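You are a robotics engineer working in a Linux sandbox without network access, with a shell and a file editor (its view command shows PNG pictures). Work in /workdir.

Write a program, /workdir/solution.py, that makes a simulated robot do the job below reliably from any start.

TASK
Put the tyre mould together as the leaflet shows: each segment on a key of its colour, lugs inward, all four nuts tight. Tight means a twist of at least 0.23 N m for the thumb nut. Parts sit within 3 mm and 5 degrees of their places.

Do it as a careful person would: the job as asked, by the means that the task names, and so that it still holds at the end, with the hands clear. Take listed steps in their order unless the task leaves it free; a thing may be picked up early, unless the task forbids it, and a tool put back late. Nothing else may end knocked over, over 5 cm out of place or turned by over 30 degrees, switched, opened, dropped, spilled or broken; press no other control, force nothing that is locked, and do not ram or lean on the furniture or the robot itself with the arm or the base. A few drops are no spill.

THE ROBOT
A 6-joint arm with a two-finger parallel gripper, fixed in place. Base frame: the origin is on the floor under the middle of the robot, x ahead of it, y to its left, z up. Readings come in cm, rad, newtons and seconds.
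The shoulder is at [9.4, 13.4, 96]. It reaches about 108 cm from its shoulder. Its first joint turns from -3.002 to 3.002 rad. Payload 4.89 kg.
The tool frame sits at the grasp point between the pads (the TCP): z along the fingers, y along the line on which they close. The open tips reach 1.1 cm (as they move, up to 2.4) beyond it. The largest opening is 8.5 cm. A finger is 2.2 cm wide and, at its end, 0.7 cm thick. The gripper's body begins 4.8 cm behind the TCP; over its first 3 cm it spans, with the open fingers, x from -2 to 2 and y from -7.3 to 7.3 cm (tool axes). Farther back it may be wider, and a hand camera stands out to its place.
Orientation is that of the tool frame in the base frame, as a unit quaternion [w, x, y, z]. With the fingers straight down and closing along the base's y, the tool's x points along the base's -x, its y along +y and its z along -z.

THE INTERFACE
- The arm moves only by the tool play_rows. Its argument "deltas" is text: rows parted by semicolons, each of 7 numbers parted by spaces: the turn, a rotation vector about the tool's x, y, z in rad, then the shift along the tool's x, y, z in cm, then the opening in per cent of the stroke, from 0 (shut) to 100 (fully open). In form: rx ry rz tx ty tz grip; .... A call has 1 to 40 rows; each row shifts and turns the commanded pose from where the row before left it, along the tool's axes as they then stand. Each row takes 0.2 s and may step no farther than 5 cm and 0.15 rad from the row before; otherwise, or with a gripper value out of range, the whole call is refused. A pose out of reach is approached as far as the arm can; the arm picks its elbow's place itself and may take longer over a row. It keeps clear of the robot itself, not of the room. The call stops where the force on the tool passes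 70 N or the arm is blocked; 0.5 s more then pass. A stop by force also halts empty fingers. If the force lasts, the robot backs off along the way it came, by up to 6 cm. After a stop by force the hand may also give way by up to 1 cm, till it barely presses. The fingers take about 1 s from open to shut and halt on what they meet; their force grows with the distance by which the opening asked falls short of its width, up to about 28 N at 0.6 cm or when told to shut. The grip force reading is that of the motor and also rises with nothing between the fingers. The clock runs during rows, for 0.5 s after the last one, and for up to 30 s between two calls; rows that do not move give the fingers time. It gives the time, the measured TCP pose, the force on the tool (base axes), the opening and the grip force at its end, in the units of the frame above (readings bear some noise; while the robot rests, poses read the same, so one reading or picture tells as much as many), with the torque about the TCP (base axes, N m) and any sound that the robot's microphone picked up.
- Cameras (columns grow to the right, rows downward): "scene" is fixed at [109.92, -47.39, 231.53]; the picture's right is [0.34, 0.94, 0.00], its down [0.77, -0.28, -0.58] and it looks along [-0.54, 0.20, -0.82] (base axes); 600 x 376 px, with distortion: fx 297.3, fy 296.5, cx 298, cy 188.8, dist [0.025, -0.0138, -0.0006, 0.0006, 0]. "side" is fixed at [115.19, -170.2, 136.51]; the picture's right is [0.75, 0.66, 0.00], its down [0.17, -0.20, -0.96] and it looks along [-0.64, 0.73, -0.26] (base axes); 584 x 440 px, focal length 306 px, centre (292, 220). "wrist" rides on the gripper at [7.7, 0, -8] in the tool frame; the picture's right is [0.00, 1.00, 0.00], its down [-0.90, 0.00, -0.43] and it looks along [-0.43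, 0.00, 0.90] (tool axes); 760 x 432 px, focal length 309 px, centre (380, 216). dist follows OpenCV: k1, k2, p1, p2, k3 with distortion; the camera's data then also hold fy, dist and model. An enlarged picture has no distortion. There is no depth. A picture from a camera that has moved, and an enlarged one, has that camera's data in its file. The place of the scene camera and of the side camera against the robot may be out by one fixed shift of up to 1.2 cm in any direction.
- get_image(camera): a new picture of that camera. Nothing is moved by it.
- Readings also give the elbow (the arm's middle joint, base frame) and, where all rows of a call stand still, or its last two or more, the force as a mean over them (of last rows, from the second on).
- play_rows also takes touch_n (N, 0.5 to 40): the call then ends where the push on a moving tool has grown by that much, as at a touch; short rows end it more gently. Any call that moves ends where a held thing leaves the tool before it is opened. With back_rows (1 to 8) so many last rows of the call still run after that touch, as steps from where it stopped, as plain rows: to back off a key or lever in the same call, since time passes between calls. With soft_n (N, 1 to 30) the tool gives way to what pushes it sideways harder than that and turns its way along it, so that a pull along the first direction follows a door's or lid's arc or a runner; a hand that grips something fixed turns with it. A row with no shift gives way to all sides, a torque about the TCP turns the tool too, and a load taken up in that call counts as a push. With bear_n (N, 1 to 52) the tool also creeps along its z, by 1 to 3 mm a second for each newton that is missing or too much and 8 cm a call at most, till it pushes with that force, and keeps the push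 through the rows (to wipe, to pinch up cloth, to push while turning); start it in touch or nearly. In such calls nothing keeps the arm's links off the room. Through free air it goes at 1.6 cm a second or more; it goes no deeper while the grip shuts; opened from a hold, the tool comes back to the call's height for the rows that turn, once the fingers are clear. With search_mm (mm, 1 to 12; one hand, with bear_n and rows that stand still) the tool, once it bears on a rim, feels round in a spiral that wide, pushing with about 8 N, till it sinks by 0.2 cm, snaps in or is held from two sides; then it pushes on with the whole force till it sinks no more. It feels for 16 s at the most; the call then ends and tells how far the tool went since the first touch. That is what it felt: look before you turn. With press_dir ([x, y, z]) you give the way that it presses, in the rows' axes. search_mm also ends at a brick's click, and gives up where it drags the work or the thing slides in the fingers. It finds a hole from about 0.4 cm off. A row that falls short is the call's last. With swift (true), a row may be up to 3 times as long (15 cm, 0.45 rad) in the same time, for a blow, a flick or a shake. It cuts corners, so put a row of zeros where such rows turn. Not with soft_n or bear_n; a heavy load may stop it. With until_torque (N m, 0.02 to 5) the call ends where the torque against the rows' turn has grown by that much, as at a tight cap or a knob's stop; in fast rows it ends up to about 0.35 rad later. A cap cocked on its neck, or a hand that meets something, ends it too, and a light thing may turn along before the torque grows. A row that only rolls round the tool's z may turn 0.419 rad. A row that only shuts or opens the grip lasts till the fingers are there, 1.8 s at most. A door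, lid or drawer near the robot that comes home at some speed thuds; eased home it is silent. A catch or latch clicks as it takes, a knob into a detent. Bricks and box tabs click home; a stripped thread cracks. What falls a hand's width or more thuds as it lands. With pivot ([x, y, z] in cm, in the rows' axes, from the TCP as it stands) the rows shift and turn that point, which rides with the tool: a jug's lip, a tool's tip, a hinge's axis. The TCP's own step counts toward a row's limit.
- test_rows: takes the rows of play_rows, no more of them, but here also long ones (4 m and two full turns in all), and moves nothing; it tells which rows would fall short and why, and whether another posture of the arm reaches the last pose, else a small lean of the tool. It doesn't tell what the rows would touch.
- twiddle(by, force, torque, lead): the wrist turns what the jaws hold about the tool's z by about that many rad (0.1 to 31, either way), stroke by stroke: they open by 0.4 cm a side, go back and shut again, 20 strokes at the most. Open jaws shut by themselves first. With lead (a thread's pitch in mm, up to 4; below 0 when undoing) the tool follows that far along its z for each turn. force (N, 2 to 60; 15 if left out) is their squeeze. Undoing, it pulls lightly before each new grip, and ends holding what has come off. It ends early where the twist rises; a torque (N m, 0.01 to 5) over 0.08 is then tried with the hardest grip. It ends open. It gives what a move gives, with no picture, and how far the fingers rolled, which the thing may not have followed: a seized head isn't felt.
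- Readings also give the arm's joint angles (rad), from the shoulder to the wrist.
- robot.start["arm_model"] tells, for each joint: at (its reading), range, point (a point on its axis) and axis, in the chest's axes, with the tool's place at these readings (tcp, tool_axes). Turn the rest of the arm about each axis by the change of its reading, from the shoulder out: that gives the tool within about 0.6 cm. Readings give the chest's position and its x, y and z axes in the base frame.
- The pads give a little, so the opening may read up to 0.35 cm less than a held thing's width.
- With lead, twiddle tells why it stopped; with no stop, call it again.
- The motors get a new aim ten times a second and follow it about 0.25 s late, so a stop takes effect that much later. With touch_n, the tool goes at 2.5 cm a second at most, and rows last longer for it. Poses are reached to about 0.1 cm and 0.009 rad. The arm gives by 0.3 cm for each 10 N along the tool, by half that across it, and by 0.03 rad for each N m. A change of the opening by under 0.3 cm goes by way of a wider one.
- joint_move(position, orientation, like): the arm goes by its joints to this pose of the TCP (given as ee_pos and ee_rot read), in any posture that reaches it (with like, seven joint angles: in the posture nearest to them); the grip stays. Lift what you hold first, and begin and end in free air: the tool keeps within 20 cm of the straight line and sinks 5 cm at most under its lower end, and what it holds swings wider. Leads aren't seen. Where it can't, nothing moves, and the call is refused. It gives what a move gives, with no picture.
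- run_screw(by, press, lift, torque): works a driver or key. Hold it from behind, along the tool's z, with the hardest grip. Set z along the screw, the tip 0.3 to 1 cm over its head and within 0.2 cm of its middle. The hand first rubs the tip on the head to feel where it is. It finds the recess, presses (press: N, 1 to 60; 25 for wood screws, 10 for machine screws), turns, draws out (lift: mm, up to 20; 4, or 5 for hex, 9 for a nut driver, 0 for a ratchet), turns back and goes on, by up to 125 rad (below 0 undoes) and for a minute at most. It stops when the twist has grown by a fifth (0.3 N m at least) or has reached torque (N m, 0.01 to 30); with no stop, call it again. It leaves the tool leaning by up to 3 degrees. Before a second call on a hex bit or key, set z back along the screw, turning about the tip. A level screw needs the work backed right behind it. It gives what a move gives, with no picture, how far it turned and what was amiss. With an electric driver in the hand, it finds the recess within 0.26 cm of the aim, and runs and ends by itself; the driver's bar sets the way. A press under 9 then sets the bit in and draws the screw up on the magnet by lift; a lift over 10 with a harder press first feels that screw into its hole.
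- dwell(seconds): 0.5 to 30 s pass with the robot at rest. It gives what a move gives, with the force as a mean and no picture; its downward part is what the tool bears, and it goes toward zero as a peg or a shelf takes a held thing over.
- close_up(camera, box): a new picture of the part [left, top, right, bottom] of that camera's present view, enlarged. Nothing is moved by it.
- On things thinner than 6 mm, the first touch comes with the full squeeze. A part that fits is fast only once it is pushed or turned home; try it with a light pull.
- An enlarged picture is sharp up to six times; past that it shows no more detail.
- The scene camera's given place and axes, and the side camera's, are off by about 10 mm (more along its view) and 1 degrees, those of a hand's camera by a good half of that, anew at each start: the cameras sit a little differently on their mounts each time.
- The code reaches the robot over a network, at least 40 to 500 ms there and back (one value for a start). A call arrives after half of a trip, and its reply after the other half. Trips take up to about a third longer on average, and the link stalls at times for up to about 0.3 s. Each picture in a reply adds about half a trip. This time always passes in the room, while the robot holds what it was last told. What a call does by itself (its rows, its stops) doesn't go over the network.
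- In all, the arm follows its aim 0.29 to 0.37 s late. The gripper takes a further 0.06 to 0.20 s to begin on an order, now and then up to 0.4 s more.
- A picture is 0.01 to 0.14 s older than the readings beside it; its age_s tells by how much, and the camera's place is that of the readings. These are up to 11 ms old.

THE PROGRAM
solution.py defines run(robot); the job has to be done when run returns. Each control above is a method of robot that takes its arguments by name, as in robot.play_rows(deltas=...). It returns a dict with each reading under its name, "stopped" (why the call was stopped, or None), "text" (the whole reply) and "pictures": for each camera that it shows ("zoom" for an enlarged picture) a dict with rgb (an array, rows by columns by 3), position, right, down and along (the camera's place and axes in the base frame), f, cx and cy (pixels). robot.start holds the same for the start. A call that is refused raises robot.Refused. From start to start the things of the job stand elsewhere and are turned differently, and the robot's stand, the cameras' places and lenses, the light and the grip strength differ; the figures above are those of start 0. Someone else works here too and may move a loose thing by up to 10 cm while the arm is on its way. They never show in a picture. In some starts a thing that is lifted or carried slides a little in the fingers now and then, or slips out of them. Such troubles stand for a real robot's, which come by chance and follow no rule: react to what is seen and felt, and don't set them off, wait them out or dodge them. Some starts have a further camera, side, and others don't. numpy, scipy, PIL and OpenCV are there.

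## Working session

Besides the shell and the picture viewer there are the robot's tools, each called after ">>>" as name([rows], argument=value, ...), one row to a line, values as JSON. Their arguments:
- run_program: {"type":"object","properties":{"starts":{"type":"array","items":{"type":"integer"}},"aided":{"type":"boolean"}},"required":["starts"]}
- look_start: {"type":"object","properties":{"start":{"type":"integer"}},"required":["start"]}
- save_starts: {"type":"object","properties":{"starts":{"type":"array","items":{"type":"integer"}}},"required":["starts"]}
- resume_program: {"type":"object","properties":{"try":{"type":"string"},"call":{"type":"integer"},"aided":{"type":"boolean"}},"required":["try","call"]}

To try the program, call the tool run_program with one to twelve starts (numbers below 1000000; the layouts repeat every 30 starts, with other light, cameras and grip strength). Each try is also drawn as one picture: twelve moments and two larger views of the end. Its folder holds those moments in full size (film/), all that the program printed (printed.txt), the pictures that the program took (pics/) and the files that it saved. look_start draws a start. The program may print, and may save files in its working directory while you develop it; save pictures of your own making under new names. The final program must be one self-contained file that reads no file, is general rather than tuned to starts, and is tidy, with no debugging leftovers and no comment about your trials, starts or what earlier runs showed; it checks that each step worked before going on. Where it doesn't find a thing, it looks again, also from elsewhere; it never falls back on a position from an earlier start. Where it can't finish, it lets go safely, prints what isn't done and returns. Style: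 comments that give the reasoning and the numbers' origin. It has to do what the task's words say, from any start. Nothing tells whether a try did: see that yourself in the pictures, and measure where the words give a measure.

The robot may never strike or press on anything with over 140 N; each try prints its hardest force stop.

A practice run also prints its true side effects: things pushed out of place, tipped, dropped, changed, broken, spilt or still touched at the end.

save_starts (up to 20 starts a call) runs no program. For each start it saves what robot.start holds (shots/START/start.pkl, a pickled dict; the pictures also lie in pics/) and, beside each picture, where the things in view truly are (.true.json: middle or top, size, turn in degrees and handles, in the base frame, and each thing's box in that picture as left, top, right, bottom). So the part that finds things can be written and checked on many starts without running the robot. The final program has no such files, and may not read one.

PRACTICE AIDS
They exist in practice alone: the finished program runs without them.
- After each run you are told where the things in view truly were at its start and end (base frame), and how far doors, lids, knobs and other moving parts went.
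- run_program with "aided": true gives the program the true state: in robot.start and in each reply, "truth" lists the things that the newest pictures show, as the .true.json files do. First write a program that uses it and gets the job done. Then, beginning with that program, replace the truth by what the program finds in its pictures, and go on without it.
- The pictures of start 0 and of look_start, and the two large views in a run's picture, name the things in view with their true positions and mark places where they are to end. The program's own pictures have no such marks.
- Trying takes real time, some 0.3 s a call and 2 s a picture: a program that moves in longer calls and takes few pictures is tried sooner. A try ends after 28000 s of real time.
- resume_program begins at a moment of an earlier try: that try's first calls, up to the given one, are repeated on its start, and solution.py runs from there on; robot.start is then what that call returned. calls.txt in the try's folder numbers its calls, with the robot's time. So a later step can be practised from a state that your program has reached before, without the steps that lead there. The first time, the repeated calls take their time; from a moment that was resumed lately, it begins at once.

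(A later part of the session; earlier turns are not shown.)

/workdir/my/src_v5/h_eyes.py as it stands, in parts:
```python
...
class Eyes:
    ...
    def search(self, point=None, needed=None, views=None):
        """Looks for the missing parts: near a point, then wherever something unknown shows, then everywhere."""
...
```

>>> run_program(starts=[14,15,19,20,23,24])

```text
start 14: the program ran to its end; ended at 1766 s after 797 calls; force stops 0; side effects: none; picture: runs/041_start14/film.png
truly, at the start (base frame, cm): keyed bed middle [49.2, 48.1, 78.4], turned -43.0 degrees; lower sidewall plate middle [78.7, 29.8, 75.9], turned -46.0 degrees; bead core middle [8.6, 82.2, 75.1], turned -122.0 degrees; closing ring middle [78.7, 29.8, 76.0], turned -46.0 degrees; upper sidewall plate middle [30.7, 84.8, 76.6], turned 161.0 degrees; coarse tread segment middle [12.7, 68.1, 77.0], turned 44.0 degrees; fine tread segment middle [53.6, 27.3, 77.0], turned -42.0 degrees; coarse tread segment middle [39.9, 70.3, 77.0], turned -107.0 degrees; fine tread segment middle [72.7, 16.2, 77.0], turned -46.0 degrees; coarse tread segment middle [23.1, 67.7, 77.0], turned -110.0 degrees; fine tread segment middle [59.1, 15.5, 76.8], turned -160.0 degrees; coarse tread segment middle [13.5, 59.4, 76.8], turned -151.0 degrees; fine tread segment middle [70.4, 9.3, 77.0], turned 119.0 degrees; distance bush middle [63.4, 56.1, 76.2], turned -174.0 degrees; thumb nut middle [68.7, 44.2, 75.8], turned -55.0 degrees; thumb nut middle [69.9, 50.7, 75.0], turned 143.0 degrees
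truly, at the end (base frame, cm): keyed bed middle [49.2, 48.1, 78.4], turned -43.0 degrees; lower sidewall plate middle [49.1, 48.1, 76.9], turned -48.0 degrees; closing ring middle [49.1, 48.1, 77.0], turned -35.0 degrees; upper sidewall plate middle [49.2, 48.1, 81.5], turned 136.0 degrees; coarse tread segment middle [43.9, 53.0, 78.0], turned 47.0 degrees; fine tread segment middle [48.9, 55.2, 78.0], turned 2.0 degrees; coarse tread segment middle [54.3, 43.2, 78.0], turned -133.0 degrees; fine tread segment middle [56.3, 48.3, 78.0], turned -88.0 degrees; coarse tread segment middle [54.1, 53.3, 78.0], turned -43.0 degrees; fine tread segment middle [49.3, 40.9, 78.0], turned -178.0 degrees; coarse tread segment middle [44.2, 42.9, 78.0], turned 136.0 degrees; fine tread segment middle [41.9, 47.8, 78.0], turned 92.0 degrees; distance bush middle [49.5, 36.7, 78.0], turned 9.0 degrees; distance bush middle [48.9, 59.5, 78.0], turned 158.0 degrees; distance bush middle [37.8, 47.8, 78.0], turned -63.0 degrees; thumb nut middle [49.5, 36.7, 81.8], turned -75.0 degrees
The mould is together, and all four nuts are tight.
real 2123 cpu 112 robot 1766 MB 459

start 15: the program ran to its end; ended at 2382 s after 1743 calls; force stops 0; side effects: tm segment on the floor; picture: runs/041_start15/film.png
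truly, at the start (base frame, cm): keyed bed middle [42.4, 42.4, 78.4], turned -45.0 degrees; lower sidewall plate middle [70.7, 22.2, 75.9], turned -45.0 degrees; bead core middle [22.5, 39.7, 75.5], turned -149.0 degrees; closing ring middle [70.7, 22.2, 76.0], turned -45.0 degrees; upper sidewall plate middle [22.1, 71.6, 76.7], turned -45.0 degrees; coarse tread segment middle [20.1, 50.2, 77.0], turned -18.0 degrees; fine tread segment middle [70.9, -0.4, 76.2], turned 84.0 degrees; coarse tread segment middle [-0.1, 71.9, 76.2], turned -64.0 degrees; fine tread segment middle [36.0, 23.4, 76.2], turned 125.0 degrees; coarse tread segment middle [7.4, 65.7, 77.0], turned -47.0 degrees; fine tread segment middle [51.3, 17.7, 77.0], turned 70.0 degrees; coarse tread segment middle [7.3, 54.0, 77.0], turned 103.0 degrees; fine tread segment middle [59.9, 2.0, 77.0], turned 154.0 degrees; distance bush middle [58.6, 51.3, 76.2], turned -171.0 degrees; distance bush middle [26.2, 33.5, 76.2], turned 69.0 degrees; distance bush middle [35.3, 78.7, 76.2], turned 138.0 degrees
truly, at the end (base frame, cm): keyed bed middle [42.4, 42.4, 78.4], turned -45.0 degrees; lower sidewall plate middle [42.4, 42.4, 76.9], turned -21.0 degrees; bead core middle [22.5, 39.7, 75.5], turned -149.0 degrees; closing ring middle [70.7, 22.2, 76.0], turned -45.0 degrees; upper sidewall plate middle [22.1, 71.6, 76.7], turned -45.0 degrees; coarse tread segment middle [37.4, 47.5, 78.0], turned 45.0 degrees; fine tread segment middle [70.9, -0.4, 76.2], turned 84.0 degrees; coarse tread segment middle [47.5, 37.3, 78.0], turned -135.0 degrees; fine tread segment middle [36.0, 23.4, 76.2], turned 125.0 degrees; coarse tread segment middle [47.5, 47.5, 78.0], turned -45.0 degrees; fine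 tread segment middle [51.3, 17.7, 77.0], turned 70.0 degrees; coarse tread segment middle [47.1, -33.5, 1.6], turned -27.0 degrees; fine tread segment middle [59.9, 2.0, 77.0], turned 154.0 degrees; distance bush middle [58.6, 51.3, 76.2], turned -171.0 degrees; distance bush middle [35.3, 78.7, 76.2], turned 138.0 degrees; thumb nut middle [62.7, 11.0, 75.8], turned 153.0 degrees
Trouble: the coarse segment slipped out
Trouble: the coarse segment slipped out
Trouble: no coarse segment was found
Trouble: the fingers did not close on the coarse segment
Trouble: the coarse segment is not where it was
Trouble: no coarse segment was found
Trouble: no coarse segment was found
Not done: 1 x coarse segment, 4 x fine segment, 1 x bead core, 1 x closing ring, 4 x bush, 1 x upper plate, 4 x thumb nut, tightening the nuts
real 2901 cpu 1512 robot 2382 MB 623

start 19: the program ran to its end; ended at 1700 s after 781 calls; force stops 0; side effects: none; picture: runs/041_start19/film.png
truly, at the start (base frame, cm): keyed bed middle [48.6, 48.3, 78.4], turned -43.0 degrees; lower sidewall plate middle [77.8, 29.3, 75.9], turned -45.0 degrees; bead core middle [29.4, 44.3, 75.1], turned -65.0 degrees; closing ring middle [77.8, 29.3, 76.0], turned -45.0 degrees; upper sidewall plate middle [28.8, 87.6, 76.4], turned -48.0 degrees; coarse tread segment middle [36.6, 71.1, 77.0], turned -12.0 degrees; fine tread segment middle [65.2, 22.2, 77.0], turned -45.0 degrees; coarse tread segment middle [3.7, 69.4, 76.2], turned -107.0 degrees; fine tread segment middle [71.9, 15.5, 77.0], turned -45.0 degrees; coarse tread segment middle [13.1, 75.5, 77.0], turned 113.0 degrees; fine tread segment middle [49.9, 25.8, 77.0], turned -139.0 degrees; coarse tread segment middle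 [21.5, 68.4, 77.0], turned -119.0 degrees; fine tread segment middle [73.6, 7.2, 76.7], turned 137.0 degrees; distance bush middle [45.3, 65.9, 77.0], turned -79.0 degrees; distance bush middle [40.7, 79.1, 77.0], turned 29.0 degrees; distance bush middle [29.8, 67.8, 77.0], turned -50.0 degrees
truly, at the end (base frame, cm): keyed bed middle [48.6, 48.3, 78.4], turned -43.0 degrees; lower sidewall plate middle [48.6, 48.3, 76.9], turned -36.0 degrees; bead core middle [48.6, 48.3, 79.1], turned -96.0 degrees; closing ring middle [48.6, 48.2, 77.0], turned -25.0 degrees; upper sidewall plate middle [48.6, 48.3, 81.5], turned -134.0 degrees; coarse tread segment middle [43.4, 53.2, 78.0], turned 47.0 degrees; fine tread segment middle [48.4, 55.4, 78.0], turned 2.0 degrees; coarse tread segment middle [53.5, 53.4, 78.0], turned -44.0 degrees; fine tread segment middle [55.8, 48.5, 78.0], turned -89.0 degrees; coarse tread segment middle [43.6, 43.0, 78.0], turned 137.0 degrees; fine tread segment middle [48.8, 41.1, 78.0], turned -178.0 degrees; coarse tread segment middle [53.8, 43.3, 78.0], turned -134.0 degrees; fine tread segment middle [41.4, 48.1, 78.0], turned 92.0 degrees; distance bush middle [48.3, 59.7, 78.0], turned -81.0 degrees; distance bush middle [48.9, 36.9, 78.0], turned 53.0 degrees; distance bush middle [60.0, 48.6, 78.0], turned -97.0 degrees
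The mould is together, and all four nuts are tight.
real 2158 cpu 111 robot 1700 MB 457

start 20: the program ran to its end; ended at 1770 s after 830 calls; force stops 0; side effects: none; picture: runs/041_start20/film.png
truly, at the start (base frame, cm): keyed bed middle [51.5, 37.1, 78.4], turned -45.0 degrees; lower sidewall plate middle [76.7, 14.8, 75.9], turned -44.0 degrees; bead core middle [22.2, 40.0, 75.9], turned 42.0 degrees; closing ring middle [76.7, 14.8, 76.0], turned -44.0 degrees; upper sidewall plate middle [34.3, 73.1, 76.3], turned -103.0 degrees; coarse tread segment middle [14.4, 56.3, 77.0], turned -178.0 degrees; fine tread segment middle [38.1, 22.7, 76.2], turned -25.0 degrees; coarse tread segment middle [27.5, 55.0, 77.0], turned 131.0 degrees; fine tread segment middle [71.8, -4.8, 77.0], turned -110.0 degrees; coarse tread segment middle [7.0, 64.7, 76.2], turned 13.0 degrees; fine tread segment middle [64.6, 5.0, 77.0], turned -115.0 degrees; coarse tread segment middle [33.3, 31.2, 76.2], turned -165.0 degrees; fine tread segment middle [57.8, 12.1, 77.0], turned 51.0 degrees; distance bush middle [62.8, 48.5, 76.2], turned 109.0 degrees; thumb nut middle [60.6, 21.4, 75.9], turned 106.0 degrees; thumb nut middle [46.1, 13.7, 75.0], turned 85.0 degrees
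truly, at the end (base frame, cm): keyed bed middle [51.5, 37.1, 78.4], turned -45.0 degrees; lower sidewall plate middle [51.5, 37.1, 76.9], turned -29.0 degrees; bead core middle [51.5, 37.1, 79.1], turned 16.0 degrees; closing ring middle [51.6, 37.0, 77.0], turned -20.0 degrees; upper sidewall plate middle [51.5, 37.1, 81.5], turned -45.0 degrees; coarse tread segment middle [56.6, 32.0, 78.0], turned -135.0 degrees; fine tread segment middle [51.5, 44.3, 78.0], turned 0.0 degrees; coarse tread segment middle [46.5, 42.2, 78.0], turned 45.0 degrees; fine tread segment middle [44.4, 37.1, 78.0], turned 90.0 degrees; coarse tread segment middle [56.6, 42.2, 78.0], turned -45.0 degrees; fine tread segment middle [58.7, 37.1, 78.0], turned -90.0 degrees; coarse tread segment middle [46.4, 32.0, 78.0], turned 135.0 degrees; fine tread segment middle [51.5, 29.9, 78.0], turned 180.0 degrees; distance bush middle [40.2, 37.1, 78.0], turned -141.0 degrees; distance bush middle [51.6, 25.7, 78.0], turned 7.0 degrees; distance bush middle [51.5, 48.6, 78.0], turned -82.0 degrees
Trouble: the fine segment slipped out
Trouble: the fine segment slipped out
The mould is together, and all four nuts are tight.
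real 2152 cpu 117 robot 1770 MB 455

start 23: the program ran to its end; ended at 2773 s after 1695 calls; force stops 0; side effects: none; picture: runs/041_start23/film.png
truly, at the start (base frame, cm): keyed bed middle [60.1, 46.0, 78.4], turned -45.0 degrees; lower sidewall plate middle [88.4, 25.7, 75.9], turned -45.0 degrees; bead core middle [54.9, 70.3, 75.9], turned -75.0 degrees; closing ring middle [88.4, 25.7, 76.0], turned -45.0 degrees; upper sidewall plate middle [39.8, 75.2, 76.7], turned -45.0 degrees; coarse tread segment middle [9.5, 68.5, 76.2], turned 126.0 degrees; fine tread segment middle [68.7, 13.7, 77.0], turned 161.0 degrees; coarse tread segment middle [38.1, 53.1, 77.0], turned 39.0 degrees; fine tread segment middle [79.7, 14.2, 77.0], turned -27.0 degrees; coarse tread segment middle [16.1, 73.3, 76.2], turned 128.0 degrees; fine tread segment middle [85.3, 0.2, 76.2], turned 85.0 degrees; coarse tread segment middle [19.3, 61.6, 76.9], turned -121.0 degrees; fine tread segment middle [55.6, 27.9, 76.2], turned 108.0 degrees; distance bush middle [41.9, 59.3, 77.0], turned -1.0 degrees; distance bush middle [67.1, 60.5, 76.2], turned 170.0 degrees; distance bush middle [26.1, 82.1, 76.2], turned 50.0 degrees
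truly, at the end (base frame, cm): keyed bed middle [60.1, 46.0, 78.4], turned -45.0 degrees; lower sidewall plate middle [60.1, 46.0, 76.9], turned -29.0 degrees; bead core middle [60.1, 46.0, 79.1], turned -124.0 degrees; closing ring middle [60.0, 45.9, 77.0], turned -27.0 degrees; upper sidewall plate middle [60.0, 46.0, 81.5], turned -45.0 degrees; coarse tread segment middle [65.2, 51.1, 78.0], turned -45.0 degrees; fine tread segment middle [67.3, 46.0, 78.0], turned -90.0 degrees; coarse tread segment middle [55.0, 51.1, 78.0], turned 45.0 degrees; fine tread segment middle [60.1, 53.1, 78.0], turned 0.0 degrees; coarse tread segment middle [55.0, 40.9, 78.0], turned 135.0 degrees; fine tread segment middle [52.9, 46.0, 78.0], turned 90.0 degrees; coarse tread segment middle [65.2, 40.9, 78.0], turned -135.0 degrees; fine tread segment middle [60.1, 38.8, 78.0], turned 180.0 degrees; distance bush middle [71.5, 45.9, 78.0], turned -36.0 degrees; distance bush middle [60.1, 57.4, 78.0], turned -153.0 degrees; distance bush middle [60.1, 34.5, 78.0], turned 52.0 degrees
Trouble: the fingers did not close on the thumb nut
Trouble: the thumb nut is not where it was
Trouble: the thumb nut is not where it was
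Trouble: the thumb nut is not where it was
Trouble: the thumb nut is not where it was
Trouble: the thumb nut is not where it was
The mould is together, and all four nuts are tight.
real 3205 cpu 432 robot 2772 MB 519

start 24: the program ran to its end; ended at 1746 s after 785 calls; force stops 0; side effects: none; picture: runs/041_start24/film.png
truly, at the start (base frame, cm): keyed bed middle [42.4, 42.4, 78.4], turned -45.0 degrees; lower sidewall plate middle [70.7, 22.2, 75.9], turned -45.0 degrees; bead core middle [23.4, 47.2, 75.9], turned 89.0 degrees; closing ring middle [70.7, 22.2, 76.0], turned -45.0 degrees; upper sidewall plate middle [22.1, 71.6, 76.7], turned -45.0 degrees; coarse tread segment middle [16.9, 59.0, 77.0], turned -35.0 degrees; fine tread segment middle [69.4, -3.4, 76.2], turned 75.0 degrees; coarse tread segment middle [0.5, 74.9, 76.2], turned -7.0 degrees; fine tread segment middle [64.9, 8.4, 77.0], turned -45.0 degrees; coarse tread segment middle [3.4, 61.1, 77.0], turned -45.0 degrees; fine tread segment middle [36.0, 26.0, 76.2], turned -139.0 degrees; coarse tread segment middle [0.3, 57.4, 76.2], turned 140.0 degrees; fine tread segment middle [55.7, 10.6, 77.0], turned 17.0 degrees; distance bush middle [43.2, 77.5, 76.2], turned -143.0 degrees; distance bush middle [50.8, 57.6, 76.2], turned -29.0 degrees; distance bush middle [56.6, 53.2, 76.2], turned 90.0 degrees
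truly, at the end (base frame, cm): keyed bed middle [42.4, 42.4, 78.4], turned -45.0 degrees; lower sidewall plate middle [42.4, 42.4, 76.9], turned -40.0 degrees; bead core middle [42.4, 42.4, 79.1], turned 36.0 degrees; closing ring middle [42.5, 42.5, 77.0], turned -36.0 degrees; upper sidewall plate middle [42.4, 42.4, 81.5], turned -45.0 degrees; coarse tread segment middle [37.3, 47.5, 78.0], turned 45.0 degrees; fine tread segment middle [35.3, 42.4, 78.0], turned 90.0 degrees; coarse tread segment middle [47.5, 47.5, 78.0], turned -45.0 degrees; fine tread segment middle [49.6, 42.5, 78.0], turned -90.0 degrees; coarse tread segment middle [47.5, 37.4, 78.0], turned -135.0 degrees; fine tread segment middle [42.4, 35.3, 78.0], turned -180.0 degrees; coarse tread segment middle [37.4, 37.3, 78.0], turned 135.0 degrees; fine tread segment middle [42.4, 49.5, 78.0], turned 0.0 degrees; distance bush middle [42.5, 31.0, 78.0], turned -129.0 degrees; distance bush middle [42.4, 53.9, 78.0], turned 9.0 degrees; distance bush middle [53.8, 42.4, 78.0], turned 82.0 degrees
The mould is together, and all four nuts are tight.
real 2040 cpu 117 robot 1746 MB 465
```

```bash
cd /workdir; grep -n "TROUBLE\|SOUND" runs/041_start15/log.txt | cut -c1-200; awk 'NR>=1' runs/041_start15/log.txt | sed 's/  */ /g' | cut -c1-190 | sed -n '20,130p'
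```

```text
55:#193   TROUBLE the coarse segment slipped out [ 9.79 56.5  83.38]
64:#215   TROUBLE the coarse segment slipped out [ 8.   56.47 86.73]
90:#331   TROUBLE no coarse segment was found [47.45 37.1  87.25]
147:#789   TROUBLE the fingers did not close on the coarse segment [48.41 46.79 83.57]
162:#853   TROUBLE the coarse segment is not where it was [88.16 42.74 85.43]
213:#1292   TROUBLE no coarse segment was found [53.94 61.26 95.  ]
266:#1740   TROUBLE no coarse segment was found [46.5  68.73 95.49]
#92 found coarse segment [20.23 50.51 77.06] tilt 1 score 0.65 
#101 look at [91.27 42.38] 3
#110 look at [62.83 10.58] 3
#110 found fine segment [59.77 1.59 77.08] tilt 0 score 0.56 
#110 found thumb nut [62.73 10.93 75.91] tilt 2 score 0.67 
#119 look at [ 6.86 66.61] 3
#119 found coarse segment [ 7.66 65.88 77.07] tilt 1 score 0.62 
#119 found coarse segment [ 0.16 72.01 76.29] tilt 1 score 0.61 
#128 look at [ 7.27 53.88] 3
#128 found coarse segment [ 7.1 53.93 77.1 ] tilt 1 score 0.61 
#137 look at [70.88 -0.46] 3
#137 found fine segment [70.69 -0.39 76.32] tilt 2 score 0.62 
#137 lower plate
#137 pick: cost 1.4 opening 6.3 [70.74 22.17 76.17] lean 1 t 205.6
#140 inspect: moved [ 0.09 0.03 -0.14] tilt 0.3 score 0.62 judged 0.55
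#145 feel: short -0.01 [ 0.09 -0.07 0.01] F [ 0.3 -0.6 0.3] 
#146 grip: gap 4.70 for 4.80 F [-0.6 0.2 3.8] in hand [-0.09 -0.08 2.01]
#150 hold: moved [-0.06 -0.02 -0.01] turned [-0.04 -0.11 0. ] score 0.39 gap 4.7
#155 feel: short 0.26 [-0.06 -0.05 -0.26] F [ 0.6 -0.3 -2.3] touch
#158 sighting: lower plate off [0.01 0. 0.02] turned [ 0.48 -0.1 -0. ] score 0.57 judged 0.59
#158 coarse segment
#158 pick: cost 0.9 opening 4.4 [20.23 50.51 77.06] lean 1 t 245.4
#161 inspect: moved [ 0.03 -0.05 0.01] tilt 0.7 score 0.70 judged 0.66
#166 feel: short 0.01 [ 0.04 -0.09 -0. ] F [-0.1 0.4 -0.7] 
#167 grip: gap 2.88 for 2.90 F [-0.1 -0.3 -0.2] in hand [-0.06 0.13 2.26]
#171 hold: moved [ 0.04 0.01 -0.03] turned [0.05 0.2 0.32] score 0.65 gap 2.88
#176 feel: short 0.23 [ 0.02 0.02 -0.23] F [ 0. -0.5 0. ] touch
#178 feel: short 0.03 [ 0.03 -0.01 0.05] F [ 0.6 0.6 -1.5] 
#181 sighting: coarse segment off [-0.05 -0.01 -0. ] turned [ 0.33 0.2 -0.17] score 0.63 judged 0.55
#181 coarse segment
#181 pick: cost 1.5 opening 4.4 [ 7.1 53.93 77.1 ] lean 1 t 280.7
#184 inspect: moved [-0.02 -0.02 0.02] tilt 1.0 score 0.67 judged 0.66
#189 feel: short -0.05 [ 0.02 -0.06 0.06] F [-0.1 -0.5 -1. ] 
#190 grip: gap 2.93 for 2.90 F [ 0.2 -1.5 -0.5] in hand [0.06 0.19 2.2 ]
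#192 inward 6.3 up 2.6
#193 TROUBLE the coarse segment slipped out [ 9.79 56.5 83.38]
#203 look at [ 7.08 53.91] 3
#203 found coarse segment [ 6.84 55.57 77.08] tilt 1 score 0.62 
#203 coarse segment
#203 pick: cost 1.5 opening 4.4 [ 6.84 55.57 77.08] lean 1 t 308.7
#206 inspect: moved [-0.03 0.02 0.04] tilt 0.9 score 0.68 judged 0.66
#211 feel: short 0.05 [ 0.01 -0.01 -0.05] F [ 0.1 -0.1 0.5] 
#212 grip: gap 2.87 for 2.90 F [-0.8 0. -0.1] in hand [0.01 0.21 2.31]
#214 inward 5.3 up 5.8
#215 TROUBLE the coarse segment slipped out [ 8. 56.47 86.73]
#225 look at [ 6.81 55.59] 3
#258 look at [51.59 9.95] 3
#267 look at [38.91 95.23] 3
#267 look at [93.39 42.8 ] 0
#276 look at [13. 47.73] 3
#285 look at [42.48 42.41] 3
#285 coarse segment
#285 pick: cost 1.7 opening 4.4 [ 7.66 65.88 77.07] lean 1 t 449.0
#288 inspect: moved [0.01 0.03 0.02] tilt 0.4 score 0.60 judged 0.60
#293 feel: short -0.01 [-0.04 -0.02 0.01] F [ 0.1 -0.3 -0.1] 
#294 grip: gap 2.89 for 2.90 F [-0.9 0. -0.6] in hand [-0.01 -0.16 2.25]
#298 hold: moved [ 0.02 -0.07 -0.03] turned [ 0.06 0.56 -0.38] score 0.72 gap 2.89
#303 feel: short 0.26 [ 0.01 0.03 -0.26] F [-0.5 -0.2 -0.9] touch
#305 feel: short 0.01 [-0.04 0.03 0.01] F [-1. 0.2 -0.7] 
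#308 sighting: coarse segment off [-0.09 0.02 0. ] turned [-0.35 -0.05 -0.01] score 0.63 judged 0.60
#308 coarse segment
#308 pick: cost 2.1 opening 4.4 [ 0.16 72.01 76.29] lean 1 t 516.3
#311 inspect: moved [ 0.04 -0.02 0.02] tilt 1.2 score 0.60 judged 0.61
#316 feel: short 0.03 [-0.07 0.01 -0.03] F [ 0.5 0.7 -1. ] 
#317 grip: gap 2.90 for 2.90 F [1. 0.5 0.4] in hand [-0.03 -0.15 2.29]
#321 hold: moved [-0.12 -0.1 -0.05] turned [ 0.67 0.35 -1.11] score 0.61 gap 2.9
#326 feel: short 0.21 [ 0.01 0.04 -0.21] F [ 0.2 -0.4 3.5] 
#328 feel: short 0.03 [-0.01 0.04 -0.06] F [ 0.9 0. -0.3] 
#331 sighting: coarse segment off [-0.09 -0.02 -0. ] turned [-0.27 0.12 -0.26] score 0.65 judged 0.58
#331 coarse segment
#331 TROUBLE no coarse segment was found [47.45 37.1 87.25]
#356 look at [96.15 43.44] 0
#365 look at [10.03 51.13] 3
#374 look at [51.16 9.95] 3
#383 look at [42.48 42.41] 3
#392 look at [42.48 42.41] 3
#401 look at [36.55 58.53] 3
#410 look at [64.54 40.7 ] 3
#419 look at [52.46 57.89] 3
#428 look at [24.46 50.27] 3
#437 look at [42.71 73.59] 3
#446 look at [70.05 22.45] 3
#455 look at [52.44 24.8 ] 3
#464 look at [81.93 34.75] 3
#473 look at [ 4.95 65.55] 3
#482 look at [32.96 86.75] 3
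#491 look at [29.32 29.69] 3
#500 look at [40.77 18.65] 3
#509 look at [78.95 7.17] 3
#518 look at [10.9 82.94] 3
#527 look at [89.78 20.96] 3
#536 look at [65.37 5.06] 3
#545 look at [-5.86 75.95] 3
#554 look at [20.24 94.82] 3
#563 look at [16.6 39.45] 3
#572 look at [73. -9.37] 3
#572 look at [46.12 93.53] 0
#581 look at [94.65 5.47] 3
#590 look at [16.82 60.88] 3
#599 look at [-0.13 93.13] 3
#608 look at [98.48 29.22] 3
#617 look at [62.43 51.73] 3
#626 look at [88.7 -8.95] 3
#635 look at [-5.87 61.95] 3
#644 look at [103.77 15.43] 3
#653 look at [-19.01 82.33] 3
#662 look at [59. -3.85] 3
#671 look at [55.21 35.19] 3
#680 look at [32.97 98.21] 3
#689 look at [ 9.21 100.34] 3
#698 look at [60.07 15.88] 3
```

View /workdir/runs/041_start15/film.png

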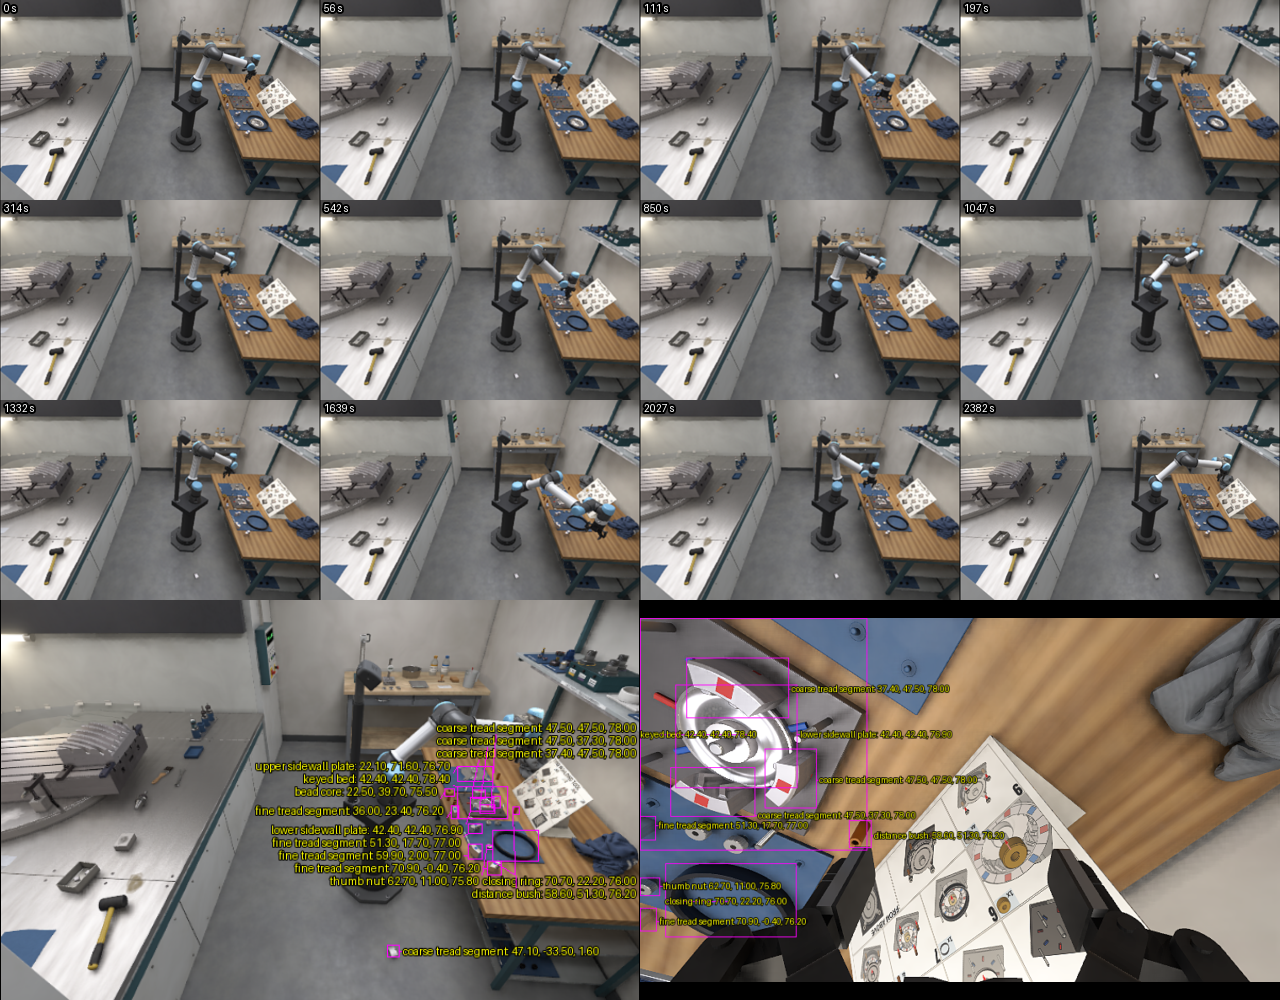

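```bash
cd /workdir/runs/041_start15; sed -n '188,228p' calls.txt | cut -c1-200; ls pics | head -60 | tr '\n' ' '; ls film; cat /workdir/my/mont.py
```

```text
188 290.9 s play_rows
189 293.0 s play_rows
190 294.6 s play_rows
191 296.1 s play_rows
192 296.4 s test_rows
193 299.0 s play_rows
194 300.3 s play_rows
195 300.5 s test_rows
196 302.8 s play_rows
197 303.1 s close_up
198 303.5 s test_rows
199 305.7 s play_rows
200 306.0 s close_up
201 306.4 s test_rows
202 308.7 s play_rows
203 309.0 s close_up
204 313.5 s test_rows
205 316.8 s play_rows
206 317.1 s close_up
207 319.6 s play_rows
208 320.7 s play_rows
209 321.8 s play_rows
210 322.8 s play_rows
211 324.9 s play_rows
212 326.6 s play_rows
213 328.1 s play_rows
214 328.4 s test_rows
215 331.1 s play_rows
216 332.2 s play_rows
217 332.5 s test_rows
218 334.6 s play_rows
219 334.8 s close_up
220 335.2 s test_rows
221 337.5 s play_rows
222 337.8 s close_up
223 338.2 s test_rows
224 340.5 s play_rows
225 340.8 s close_up
226 368.7 s test_rows
227 370.4 s play_rows
228 370.7 s get_image
000_scene.json 000_scene.png 000_side.json 000_side.png 000_wrist.json 000_wrist.png 002_wrist.json 002_wrist.png 006_zoom.json 006_zoom.png 009_zoom.json 009_zoom.png 013_zoom.json 013_zoom.png 016_zoom.json 016_zoom.png 020_wrist.json 020_wrist.png 023_wrist.json 023_wrist.png 027_wrist.json 027_wrist.png 030_wrist.json 030_wrist.png 034_wrist.json 034_wrist.png 037_wrist.json 037_wrist.png 041_wrist.json 041_wrist.png 044_wrist.json 044_wrist.png 048_zoom.json 048_zoom.png 052_zoom.json 052_zoom.png 055_zoom.json 055_zoom.png 059_zoom.json 059_zoom.png 062_zoom.json 062_zoom.png 066_zoom.json 066_zoom.png 070_zoom.json 070_zoom.png 074_zoom.json 074_zoom.png 077_zoom.json 077_zoom.png 081_zoom.json 081_zoom.png 084_zoom.json 084_zoom.png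 088_zoom.json 088_zoom.png 092_zoom.json 092_zoom.png 095_zoom.json 095_zoom.png 00_0s.png
01_56s.png
02_111s.png
03_197s.png
04_314s.png
05_542s.png
06_850s.png
07_1047s.png
08_1332s.png
09_1639s.png
10_2027s.png
11_2382s.png
import pickle, numpy as np, cv2, json
for part in range(3):
    ims=[]
    for s in range(part*10,part*10+10):
        st=pickle.load(open(f'shots/{s}/start.pkl','rb'))
        im=st['pictures']['wrist']['rgb'][:,:,::-1].copy()
        cv2.putText(im,str(s),(5,25),0,0.9,(0,255,255),2)
        ims.append(cv2.resize(im,(570,324)))
    ims+= [np.zeros_like(ims[0])]*2
    cv2.imwrite(f'my/wr{part}.png',np.vstack([np.hstack(ims[i*3:i*3+3]) for i in range(4)]))
for s in range(30):
    st=pickle.load(open(f'shots/{s}/start.pkl','rb'))
    t=json.load(open(f'shots/{s}/pics/000_scene.true.json'))['things']
    print(s, st['ee_pos'], list(st['pictures']), st['pictures']['wrist']['f'], st['pictures']['scene']['position'], st['chest position'], st['arm_model']['point'][1], st['joint angles'])
    for x in t:
        if x['name'] in('keyed bed','lower sidewall plate','closing ring','upper sidewall plate','bead core'): print('    ',x['name'],x['centre'],x['size'],x['yaw'],x['tilt'])
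```

```bash
cd /workdir/runs/041_start15; ls pics/*.png | sed -n '44,62p' | tr '\n' ' '; python3 - <<'E'
import cv2,glob,numpy as np,re
fs=[f for f in sorted(glob.glob('pics/*.png')) if 184<=int(re.search(r'(\d+)_',f)[1])<=226]
print(fs)
ims=[cv2.putText(cv2.resize(cv2.imread(f),(506,288)),f[5:8],(5,25),0,0.9,(0,255,255),2) for f in fs][:9]
ims+=[np.zeros_like(ims[0])]*(9-len(ims))
cv2.imwrite('/workdir/my/a.png',np.vstack([np.hstack(ims[i*3:i*3+3]) for i in range(3)]))
E
```

```text
pics/1037_zoom.png pics/103_zoom.png pics/1040_zoom.png pics/1043_zoom.png pics/1046_zoom.png pics/1049_zoom.png pics/1052_zoom.png pics/1055_zoom.png pics/1058_zoom.png pics/1061_zoom.png pics/1064_zoom.png pics/1067_zoom.png pics/1071_zoom.png pics/1074_zoom.png pics/1077_zoom.png pics/107_zoom.png pics/1080_zoom.png pics/1083_zoom.png pics/1086_zoom.png ['pics/185_zoom.png', 'pics/189_zoom.png', 'pics/200_zoom.png', 'pics/210_zoom.png', 'pics/214_zoom.png']
```

View /workdir/my/a.png

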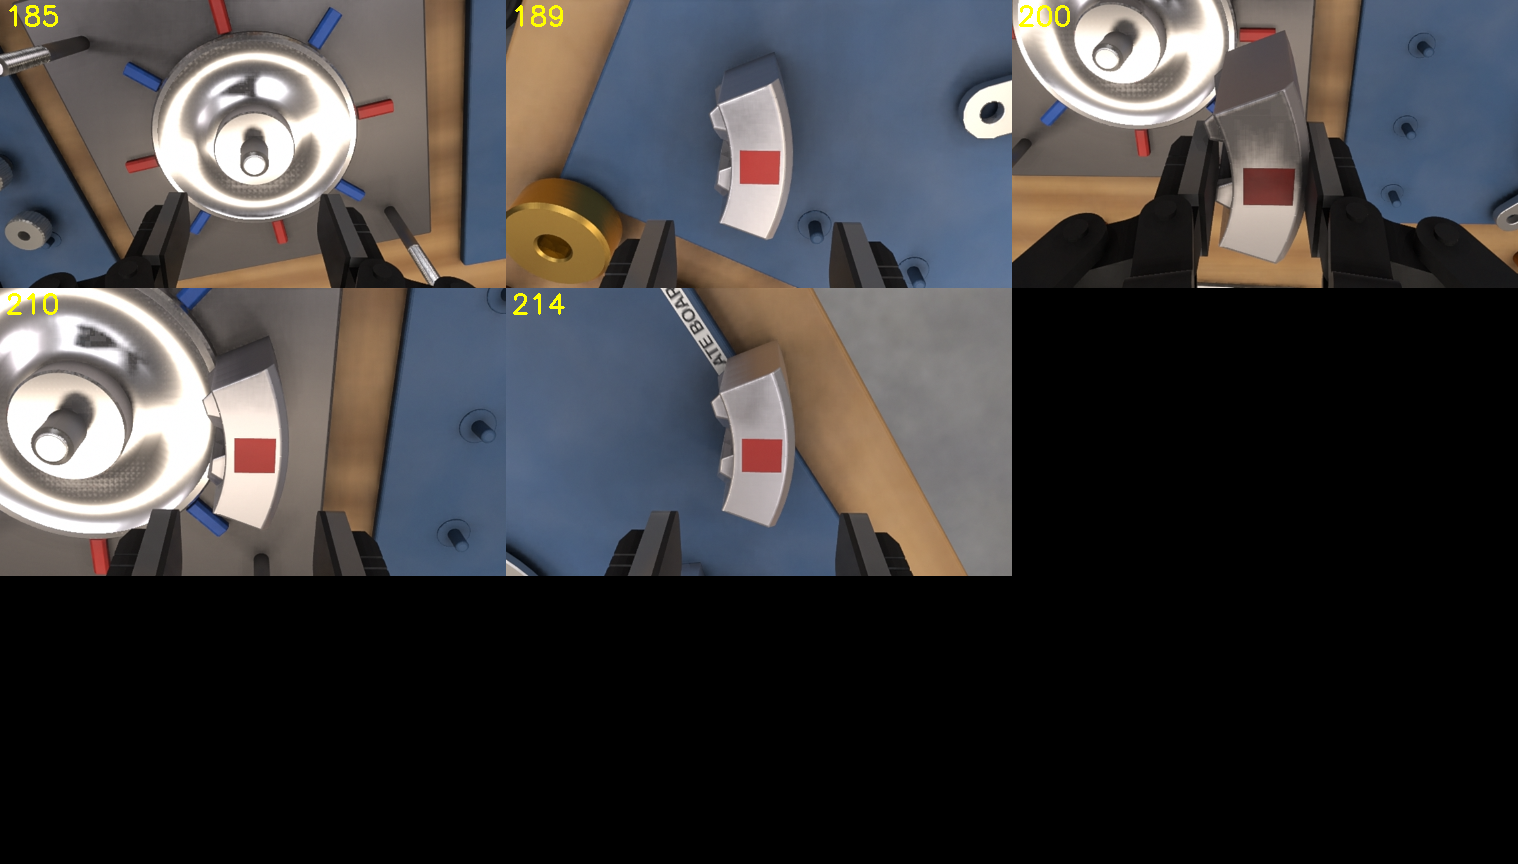

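```bash
cd /workdir/runs/041_start15; python3 - <<'E'
import cv2,glob,numpy as np,re
n=lambda f:int(re.search(r'(\d+)_',f)[1])
fs=[f for f in sorted(glob.glob('pics/*.png'),key=n) if 215<=n(f)<=280]
print(fs)
ims=[cv2.putText(cv2.resize(cv2.imread(f),(506,288)),f[5:8],(5,25),0,0.9,(0,255,255),2) for f in fs][:9]
ims+=[np.zeros_like(ims[0])]*(9-len(ims))
cv2.imwrite('/workdir/my/a.png',np.vstack([np.hstack(ims[i*3:i*3+3]) for i in range(3)]))
E
cd /workdir; grep -h -B3 -A3 "slipped out" runs/0[12]*/log.txt runs/04*/log.txt | grep "inward\|slipped" | sed 's/  */ /g' | cut -c1-120 | tail -50
```

```text
['pics/228_zoom.png', 'pics/231_zoom.png', 'pics/234_zoom.png', 'pics/238_zoom.png', 'pics/252_zoom.png', 'pics/255_zoom.png', 'pics/258_zoom.png', 'pics/262_wrist.png', 'pics/265_wrist.png', 'pics/268_wrist.png', 'pics/271_wrist.png', 'pics/274_wrist.png', 'pics/277_wrist.png', 'pics/280_wrist.png']
#203 TROUBLE the coarse segment slipped out [23.24 27.85 88.92]
#170 TROUBLE the lower plate slipped out [74.2 25.8 86.65]
#278 inward 3.5 up 0.6
#281 TROUBLE the coarse segment slipped out [10.52 66.98 88.07]
#303 TROUBLE the coarse segment slipped out [-1.57 61.83 88.19]
#656 inward 4.9 up 6.9
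#657 TROUBLE the thumb nut slipped out [48.94 26.42 85.94]
#590 TROUBLE the bush slipped out [32.55 52.75 89.26]
#418 TROUBLE the closing ring slipped out [51.11 33.17 86.68]
#524 TROUBLE the thumb nut slipped out [51.15 43.76 87.16]
#266 TROUBLE the fine segment slipped out [64.24 25.65 90.11]
#368 TROUBLE the fine segment slipped out [71.17 16.29 86.58]
#369 TROUBLE the closing ring slipped out [72.51 21.5 90.72]
#574 TROUBLE the bush slipped out [19.17 50.29 90.7 ]
#596 TROUBLE the bush slipped out [32.97 44.79 90.19]
#638 TROUBLE the thumb nut slipped out [77.53 35.69 85.56]
#192 inward 6.3 up 2.6
#193 TROUBLE the coarse segment slipped out [ 9.79 56.5 83.38]
#214 inward 5.3 up 5.8
#215 TROUBLE the coarse segment slipped out [ 8. 56.47 86.73]
#334 TROUBLE the fine segment slipped out [72.33 -3.45 83.13]
#356 TROUBLE the fine segment slipped out [72.11 -3.33 82.24]
```

View /workdir/my/a.png

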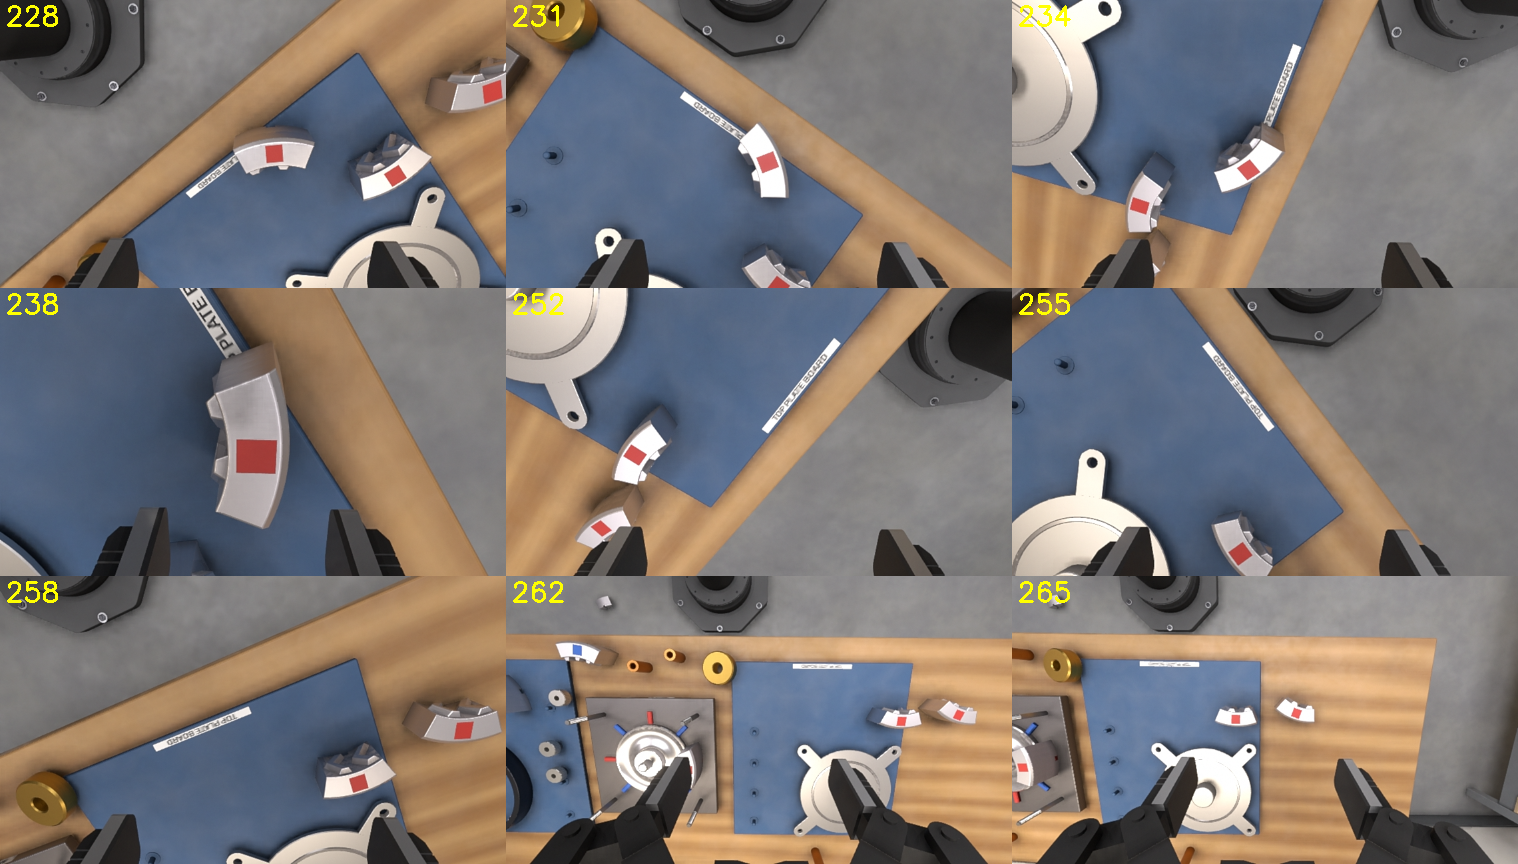

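```bash
cd /workdir; grep -A14 "^#322 fine\|^#32[0-9] fine" runs/041_start20/log.txt | sed 's/  */ /g' | cut -c1-150 | head -32; echo; awk '/thumb nut$/{on=1} on' runs/041_start23/log.txt | grep -v "wring\|twiddle\|feel: short -\?0.[012]" | sed 's/  */ /g' | cut -c1-150 | awk '/look at/{n++; next} {if(n)print "   ("n" looks)"; n=0; print}' | head -120; grep "found thumb" runs/041_start23/log.txt | head -5
```

```text
#322 fine segment
#322 pick: cost 6.7 opening 4.4 [72.14 -5.01 77.04] lean 8 t 461.1
#325 inspect: moved [-0. 0.02 -0.01] tilt 0.5 score 0.65 judged 0.63
#330 feel: short 0.06 [ 0.04 -0.02 -0.06] F [ 0.6 -0.8 -0.1] 
#331 grip: gap 2.94 for 2.90 F [-0.6 -0.8 0.4] in hand [ 1.2 -0.13 3.07]
#334 TROUBLE the fine segment slipped out [72.33 -3.45 83.13]
#344 look at [72.14 -4.99] 3
#344 found fine segment [71.72 -4.85 77.06] tilt 0 score 0.67 
#344 fine segment
#344 pick: cost 6.6 opening 4.4 [71.72 -4.85 77.06] lean 9 t 483.9
#347 inspect: moved [ 0.03 0. -0.02] tilt 0.4 score 0.65 judged 0.63
#352 feel: short -0.02 [-0.01 0.1 0.03] F [0.1 0.1 0.1] 
#353 grip: gap 2.92 for 2.90 F [ 0.2 0.4 -0.1] in hand [ 1.11 -0.06 2.97]
#356 TROUBLE the fine segment slipped out [72.11 -3.33 82.24]
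#366 look at [71.75 -4.85] 3

#576 thumb nut
#576 pick: cost 0.7 opening 4.3 [63.21 24.77 75.89] lean 2 t 819.0
#579 inspect: moved [ 0.01 0.01 -0.01] tilt 2.2 score 0.56 judged 0.49
#585 grip: gap 2.75 for 2.80 F [ 0.3 -0.5 0.3] in hand [0.07 0.14 2.15]
#587 inward 2.2 up 2.3
#591 hold: moved [ 0.11 -0. 0.03] turned [-0.07 0.14 0. ] score 0.58 gap 2.75
#599 sighting: thumb nut off [-0. -0.02 0.74] turned [0.12 0.07 0. ] score 0.59 judged 0.52
#599 thumb nut
#599 pick: cost 0.8 opening 4.3 [45.3 32.43 75.06] lean 3 t 847.2
#602 inspect: moved [-0.01 0.02 0.01] tilt 3.0 score 0.54 judged 0.52
#608 grip: gap 2.77 for 2.80 F [ 0.1 -0.3 -0.1] in hand [ 0.03 -0.04 2.25]
#610 inward 9.4 up 7.8
#614 hold: moved [-0.07 0.07 -0.02] turned [-2.08 -2.37 -0.04] score 0.57 gap 2.77
#622 sighting: thumb nut off [ 0.01 -0.01 0.82] turned [-0.03 -0.07 -0. ] score 0.57 judged 0.44
#622 thumb nut
#622 pick: cost 1.2 opening 4.3 [73.36 18.74 75.87] lean 2 t 875.3
#625 inspect: moved [ 0.03 -0. -0. ] tilt 2.0 score 0.56 judged 0.52
#631 grip: gap 2.71 for 2.80 F [-0.3 -0.3 0.2] in hand [-0. -0.06 2.14]
#635 hold: moved [-0. 0.05 -0.01] turned [ 0.07 -0.01 0. ] score 0.47 gap 2.71
#643 sighting: thumb nut off [ 0.03 -0.02 0.77] turned [0.11 0.13 0. ] score 0.55 judged 0.54
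#643 thumb nut
#643 aside: thumb nut [0. 0. 1.] cost inf
#643 aside: thumb nut [1. 0. 0.] cost 32.7
#643 pick: cost 32.7 opening 4.3 [88.56 47.05 75. ] lean 36 t 902.8
#646 inspect: moved [-0.08 -0.27 0.17] tilt 179.6 score 0.53 judged 0.38
#652 grip: gap 0.00 for 2.80 F [-0.9 -2. 9.5] in hand [-0.17 0.15 2.17]
#653 TROUBLE the fingers did not close on the thumb nut [88.07 45.41 77.36]
   (1 looks)
#663 gone thumb nut [88.47 46.78 75.17]
#663 (not) thumb nut [89.07 47.89 74.31] tilt 18 score 0.32
   (7 looks)
#750 (not) thumb nut [25.23 57.88 73.62] tilt 95 score 0.26
   (2 looks)
#768 (not) thumb nut [69.26 12.58 74.8 ] tilt 96 score 0.39
   (1 looks)
#777 (not) thumb nut [25.23 57.88 73.62] tilt 95 score 0.26
#777 (not) thumb nut [25.23 57.88 73.62] tilt 95 score 0.26
#777 (not) thumb nut [48.3 46.15 83.4 ] tilt 34 score 0.34
#777 thumb nut
#777 aside: thumb nut [0. 0. 1.] cost 61.7
#777 aside: thumb nut [1. 0. 0.] cost 27.5
#777 pick: cost 27.5 opening 4.3 [69.26 12.58 74.8 ] lean 4 t 1035.1
#780 inspect: moved [ 0.72 0.53 -0.13] tilt 78.1 score 0.19 judged 0.06
#780 TROUBLE the thumb nut is not where it was [69.21 12.35 84.44]
   (13 looks)
#922 (not) thumb nut [29.56 52.19 75.07] tilt 86 score 0.39
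   (1 looks)
#931 (not) thumb nut [71.47 45.46 83.62] tilt 25 score 0.29
#931 (not) thumb nut [59.79 34.84 83.52] tilt 41 score 0.31
#931 (not) thumb nut [48.92 45.54 83.6 ] tilt 55 score 0.27
#931 (not) thumb nut [29.66 52.12 73.66] tilt 93 score 0.26
#931 (not) thumb nut [60.43 34.76 83.36] tilt 7 score 0.38
#931 thumb nut
#931 aside: thumb nut [0. 0. 1.] cost 58.8
#931 aside: thumb nut [1. 0. 0.] cost 4.1
#931 pick: cost 4.1 opening 4.3 [29.56 52.19 75.07] lean 6 t 1204.2
#934 inspect: moved [-0.31 0.04 -0.16] tilt 75.4 score 0.32 judged 0.17
#934 TROUBLE the thumb nut is not where it was [30.27 52.8 84.54]
   (6 looks)
#1013 (not) thumb nut [89.05 47.74 74.69] tilt 28 score 0.25
   (6 looks)
#1067 (not) thumb nut [71.06 11.91 73.84] tilt 90 score 0.25
   (2 looks)
#1085 (not) thumb nut [71.03 10.84 75.49] tilt 89 score 0.39
   (1 looks)
#1094 (not) thumb nut [89.05 47.74 74.69] tilt 28 score 0.25
#1094 (not) thumb nut [71.06 11.91 73.84] tilt 90 score 0.25
#1094 (not) thumb nut [71.77 46.28 83.23] tilt 29 score 0.27
#1094 (not) thumb nut [60.22 34.23 83.37] tilt 32 score 0.38
#1094 thumb nut
#1094 pick: cost 6.9 opening 4.3 [71.03 10.84 75.49] lean 34 t 1384.1
#1097 inspect: moved [ 0.01 0.21 -0.04] tilt 93.2 score 0.37 judged 0.09
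#1097 TROUBLE the thumb nut is not where it was [73.74 13.1 83.91]
   (7 looks)
#1185 (not) thumb nut [26.76 55.25 73.74] tilt 86 score 0.25
   (6 looks)
#1239 (not) thumb nut [66.29 15.57 75.07] tilt 94 score 0.35
   (1 looks)
#1248 (not) thumb nut [71.87 45.19 84.22] tilt 11 score 0.30
#1248 (not) thumb nut [26.76 55.25 73.74] tilt 86 score 0.25
#1248 (not) thumb nut [71.31 46.45 83.62] tilt 53 score 0.32
#1248 (not) thumb nut [48.95 45.76 83.51] tilt 26 score 0.31
#1248 (not) thumb nut [28.52 53.34 73.87] tilt 91 score 0.26
#1248 (not) thumb nut [60.32 34.25 83.6 ] tilt 27 score 0.29
#1248 thumb nut
#1248 aside: thumb nut [0. 0. 1.] cost 60.3
#1248 aside: thumb nut [1. 0. 0.] cost 4.3
#1248 pick: cost 4.3 opening 4.3 [66.29 15.57 75.07] lean 4 t 1566.3
#1251 inspect: moved [0.85 0.11 0.04] tilt 81.5 score 0.22 judged 0.12
#1251 TROUBLE the thumb nut is not where it was [66.88 15.9 84.36]
   (2 looks)
#1294 (not) thumb nut [89.07 47.94 74.35] tilt 18 score 0.28
   (10 looks)
#1384 (not) thumb nut [66.98 15.93 75.23] tilt 94 score 0.34
   (1 looks)
#1393 (not) thumb nut [89.07 47.94 74.35] tilt 18 score 0.28
#1393 (not) thumb nut [59.8 34.63 83.99] tilt 46 score 0.38
#1393 (not) thumb nut [28.17 53.68 73.98] tilt 91 score 0.26
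#1393 (not) thumb nut [60.51 34.82 83.68] tilt 11 score 0.29
#1393 thumb nut
#1393 pick: cost 8.5 opening 4.3 [66.98 15.93 75.23] lean 29 t 1730.0
#1396 inspect: moved [ 0.51 -0.16 -0.15] tilt 107.3 score 0.15 judged 0.01
#1396 TROUBLE the thumb nut is not where it was [64.82 13.89 83.95]
   (1 looks)
#1406 (not) thumb nut [69.93 13.05 73.91] tilt 89 score 0.26
#1406 (not) thumb nut [69.93 13.05 73.91] tilt 89 score 0.26
#1406 (not) thumb nut [69.93 13.05 73.91] tilt 89 score 0.26
   (5 looks)
#1475 found thumb nut [89.14 47.97 75.04] tilt 178 score 0.54 
#1475 thumb nut
#1475 aside: thumb nut [0. 0. 1.] cost inf
#1475 aside: thumb nut [1. 0. 0.] cost 35.8
#1475 pick: cost 35.8 opening 4.3 [89.14 47.97 75.04] lean 35 t 1837.7
#1478 inspect: moved [-0.03 -0.04 0.03] tilt 178.5 score 0.48 judged 0.42
#1484 grip: gap 2.72 for 2.80 F [-0.7 0.6 0.4] in hand [-0.23 0.04 2.2 ]
#1489 hold: moved [0.01 0.03 0.03] turned [ 0.09 0.03 -0.07] score 0.49 gap 2.72
#1492 feel: short 0.82 [ 0.04 -0.11 -0.82] F [0.2 0.1 0.6] touch
#1494 thumb nut
#1494 pick: cost 5.4 opening 4.3 [89.21 3.54 75.42] lean 45 t 1876.7
#1497 inspect: moved [ 0.24 0. -0. ] tilt 90.0 score 0.35 judged 0.26
#58   found thumb nut [63.21 24.77 75.89] tilt 2 score 0.63 
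#67   found thumb nut [88.56 47.05 75.  ] tilt 179 score 0.60 
#76   found thumb nut [45.3  32.43 75.06] tilt 3 score 0.64 
#130   found thumb nut [73.36 18.74 75.87] tilt 2 score 0.65 
#1475   found thumb nut [89.14 47.97 75.04] tilt 178 score 0.54 
```

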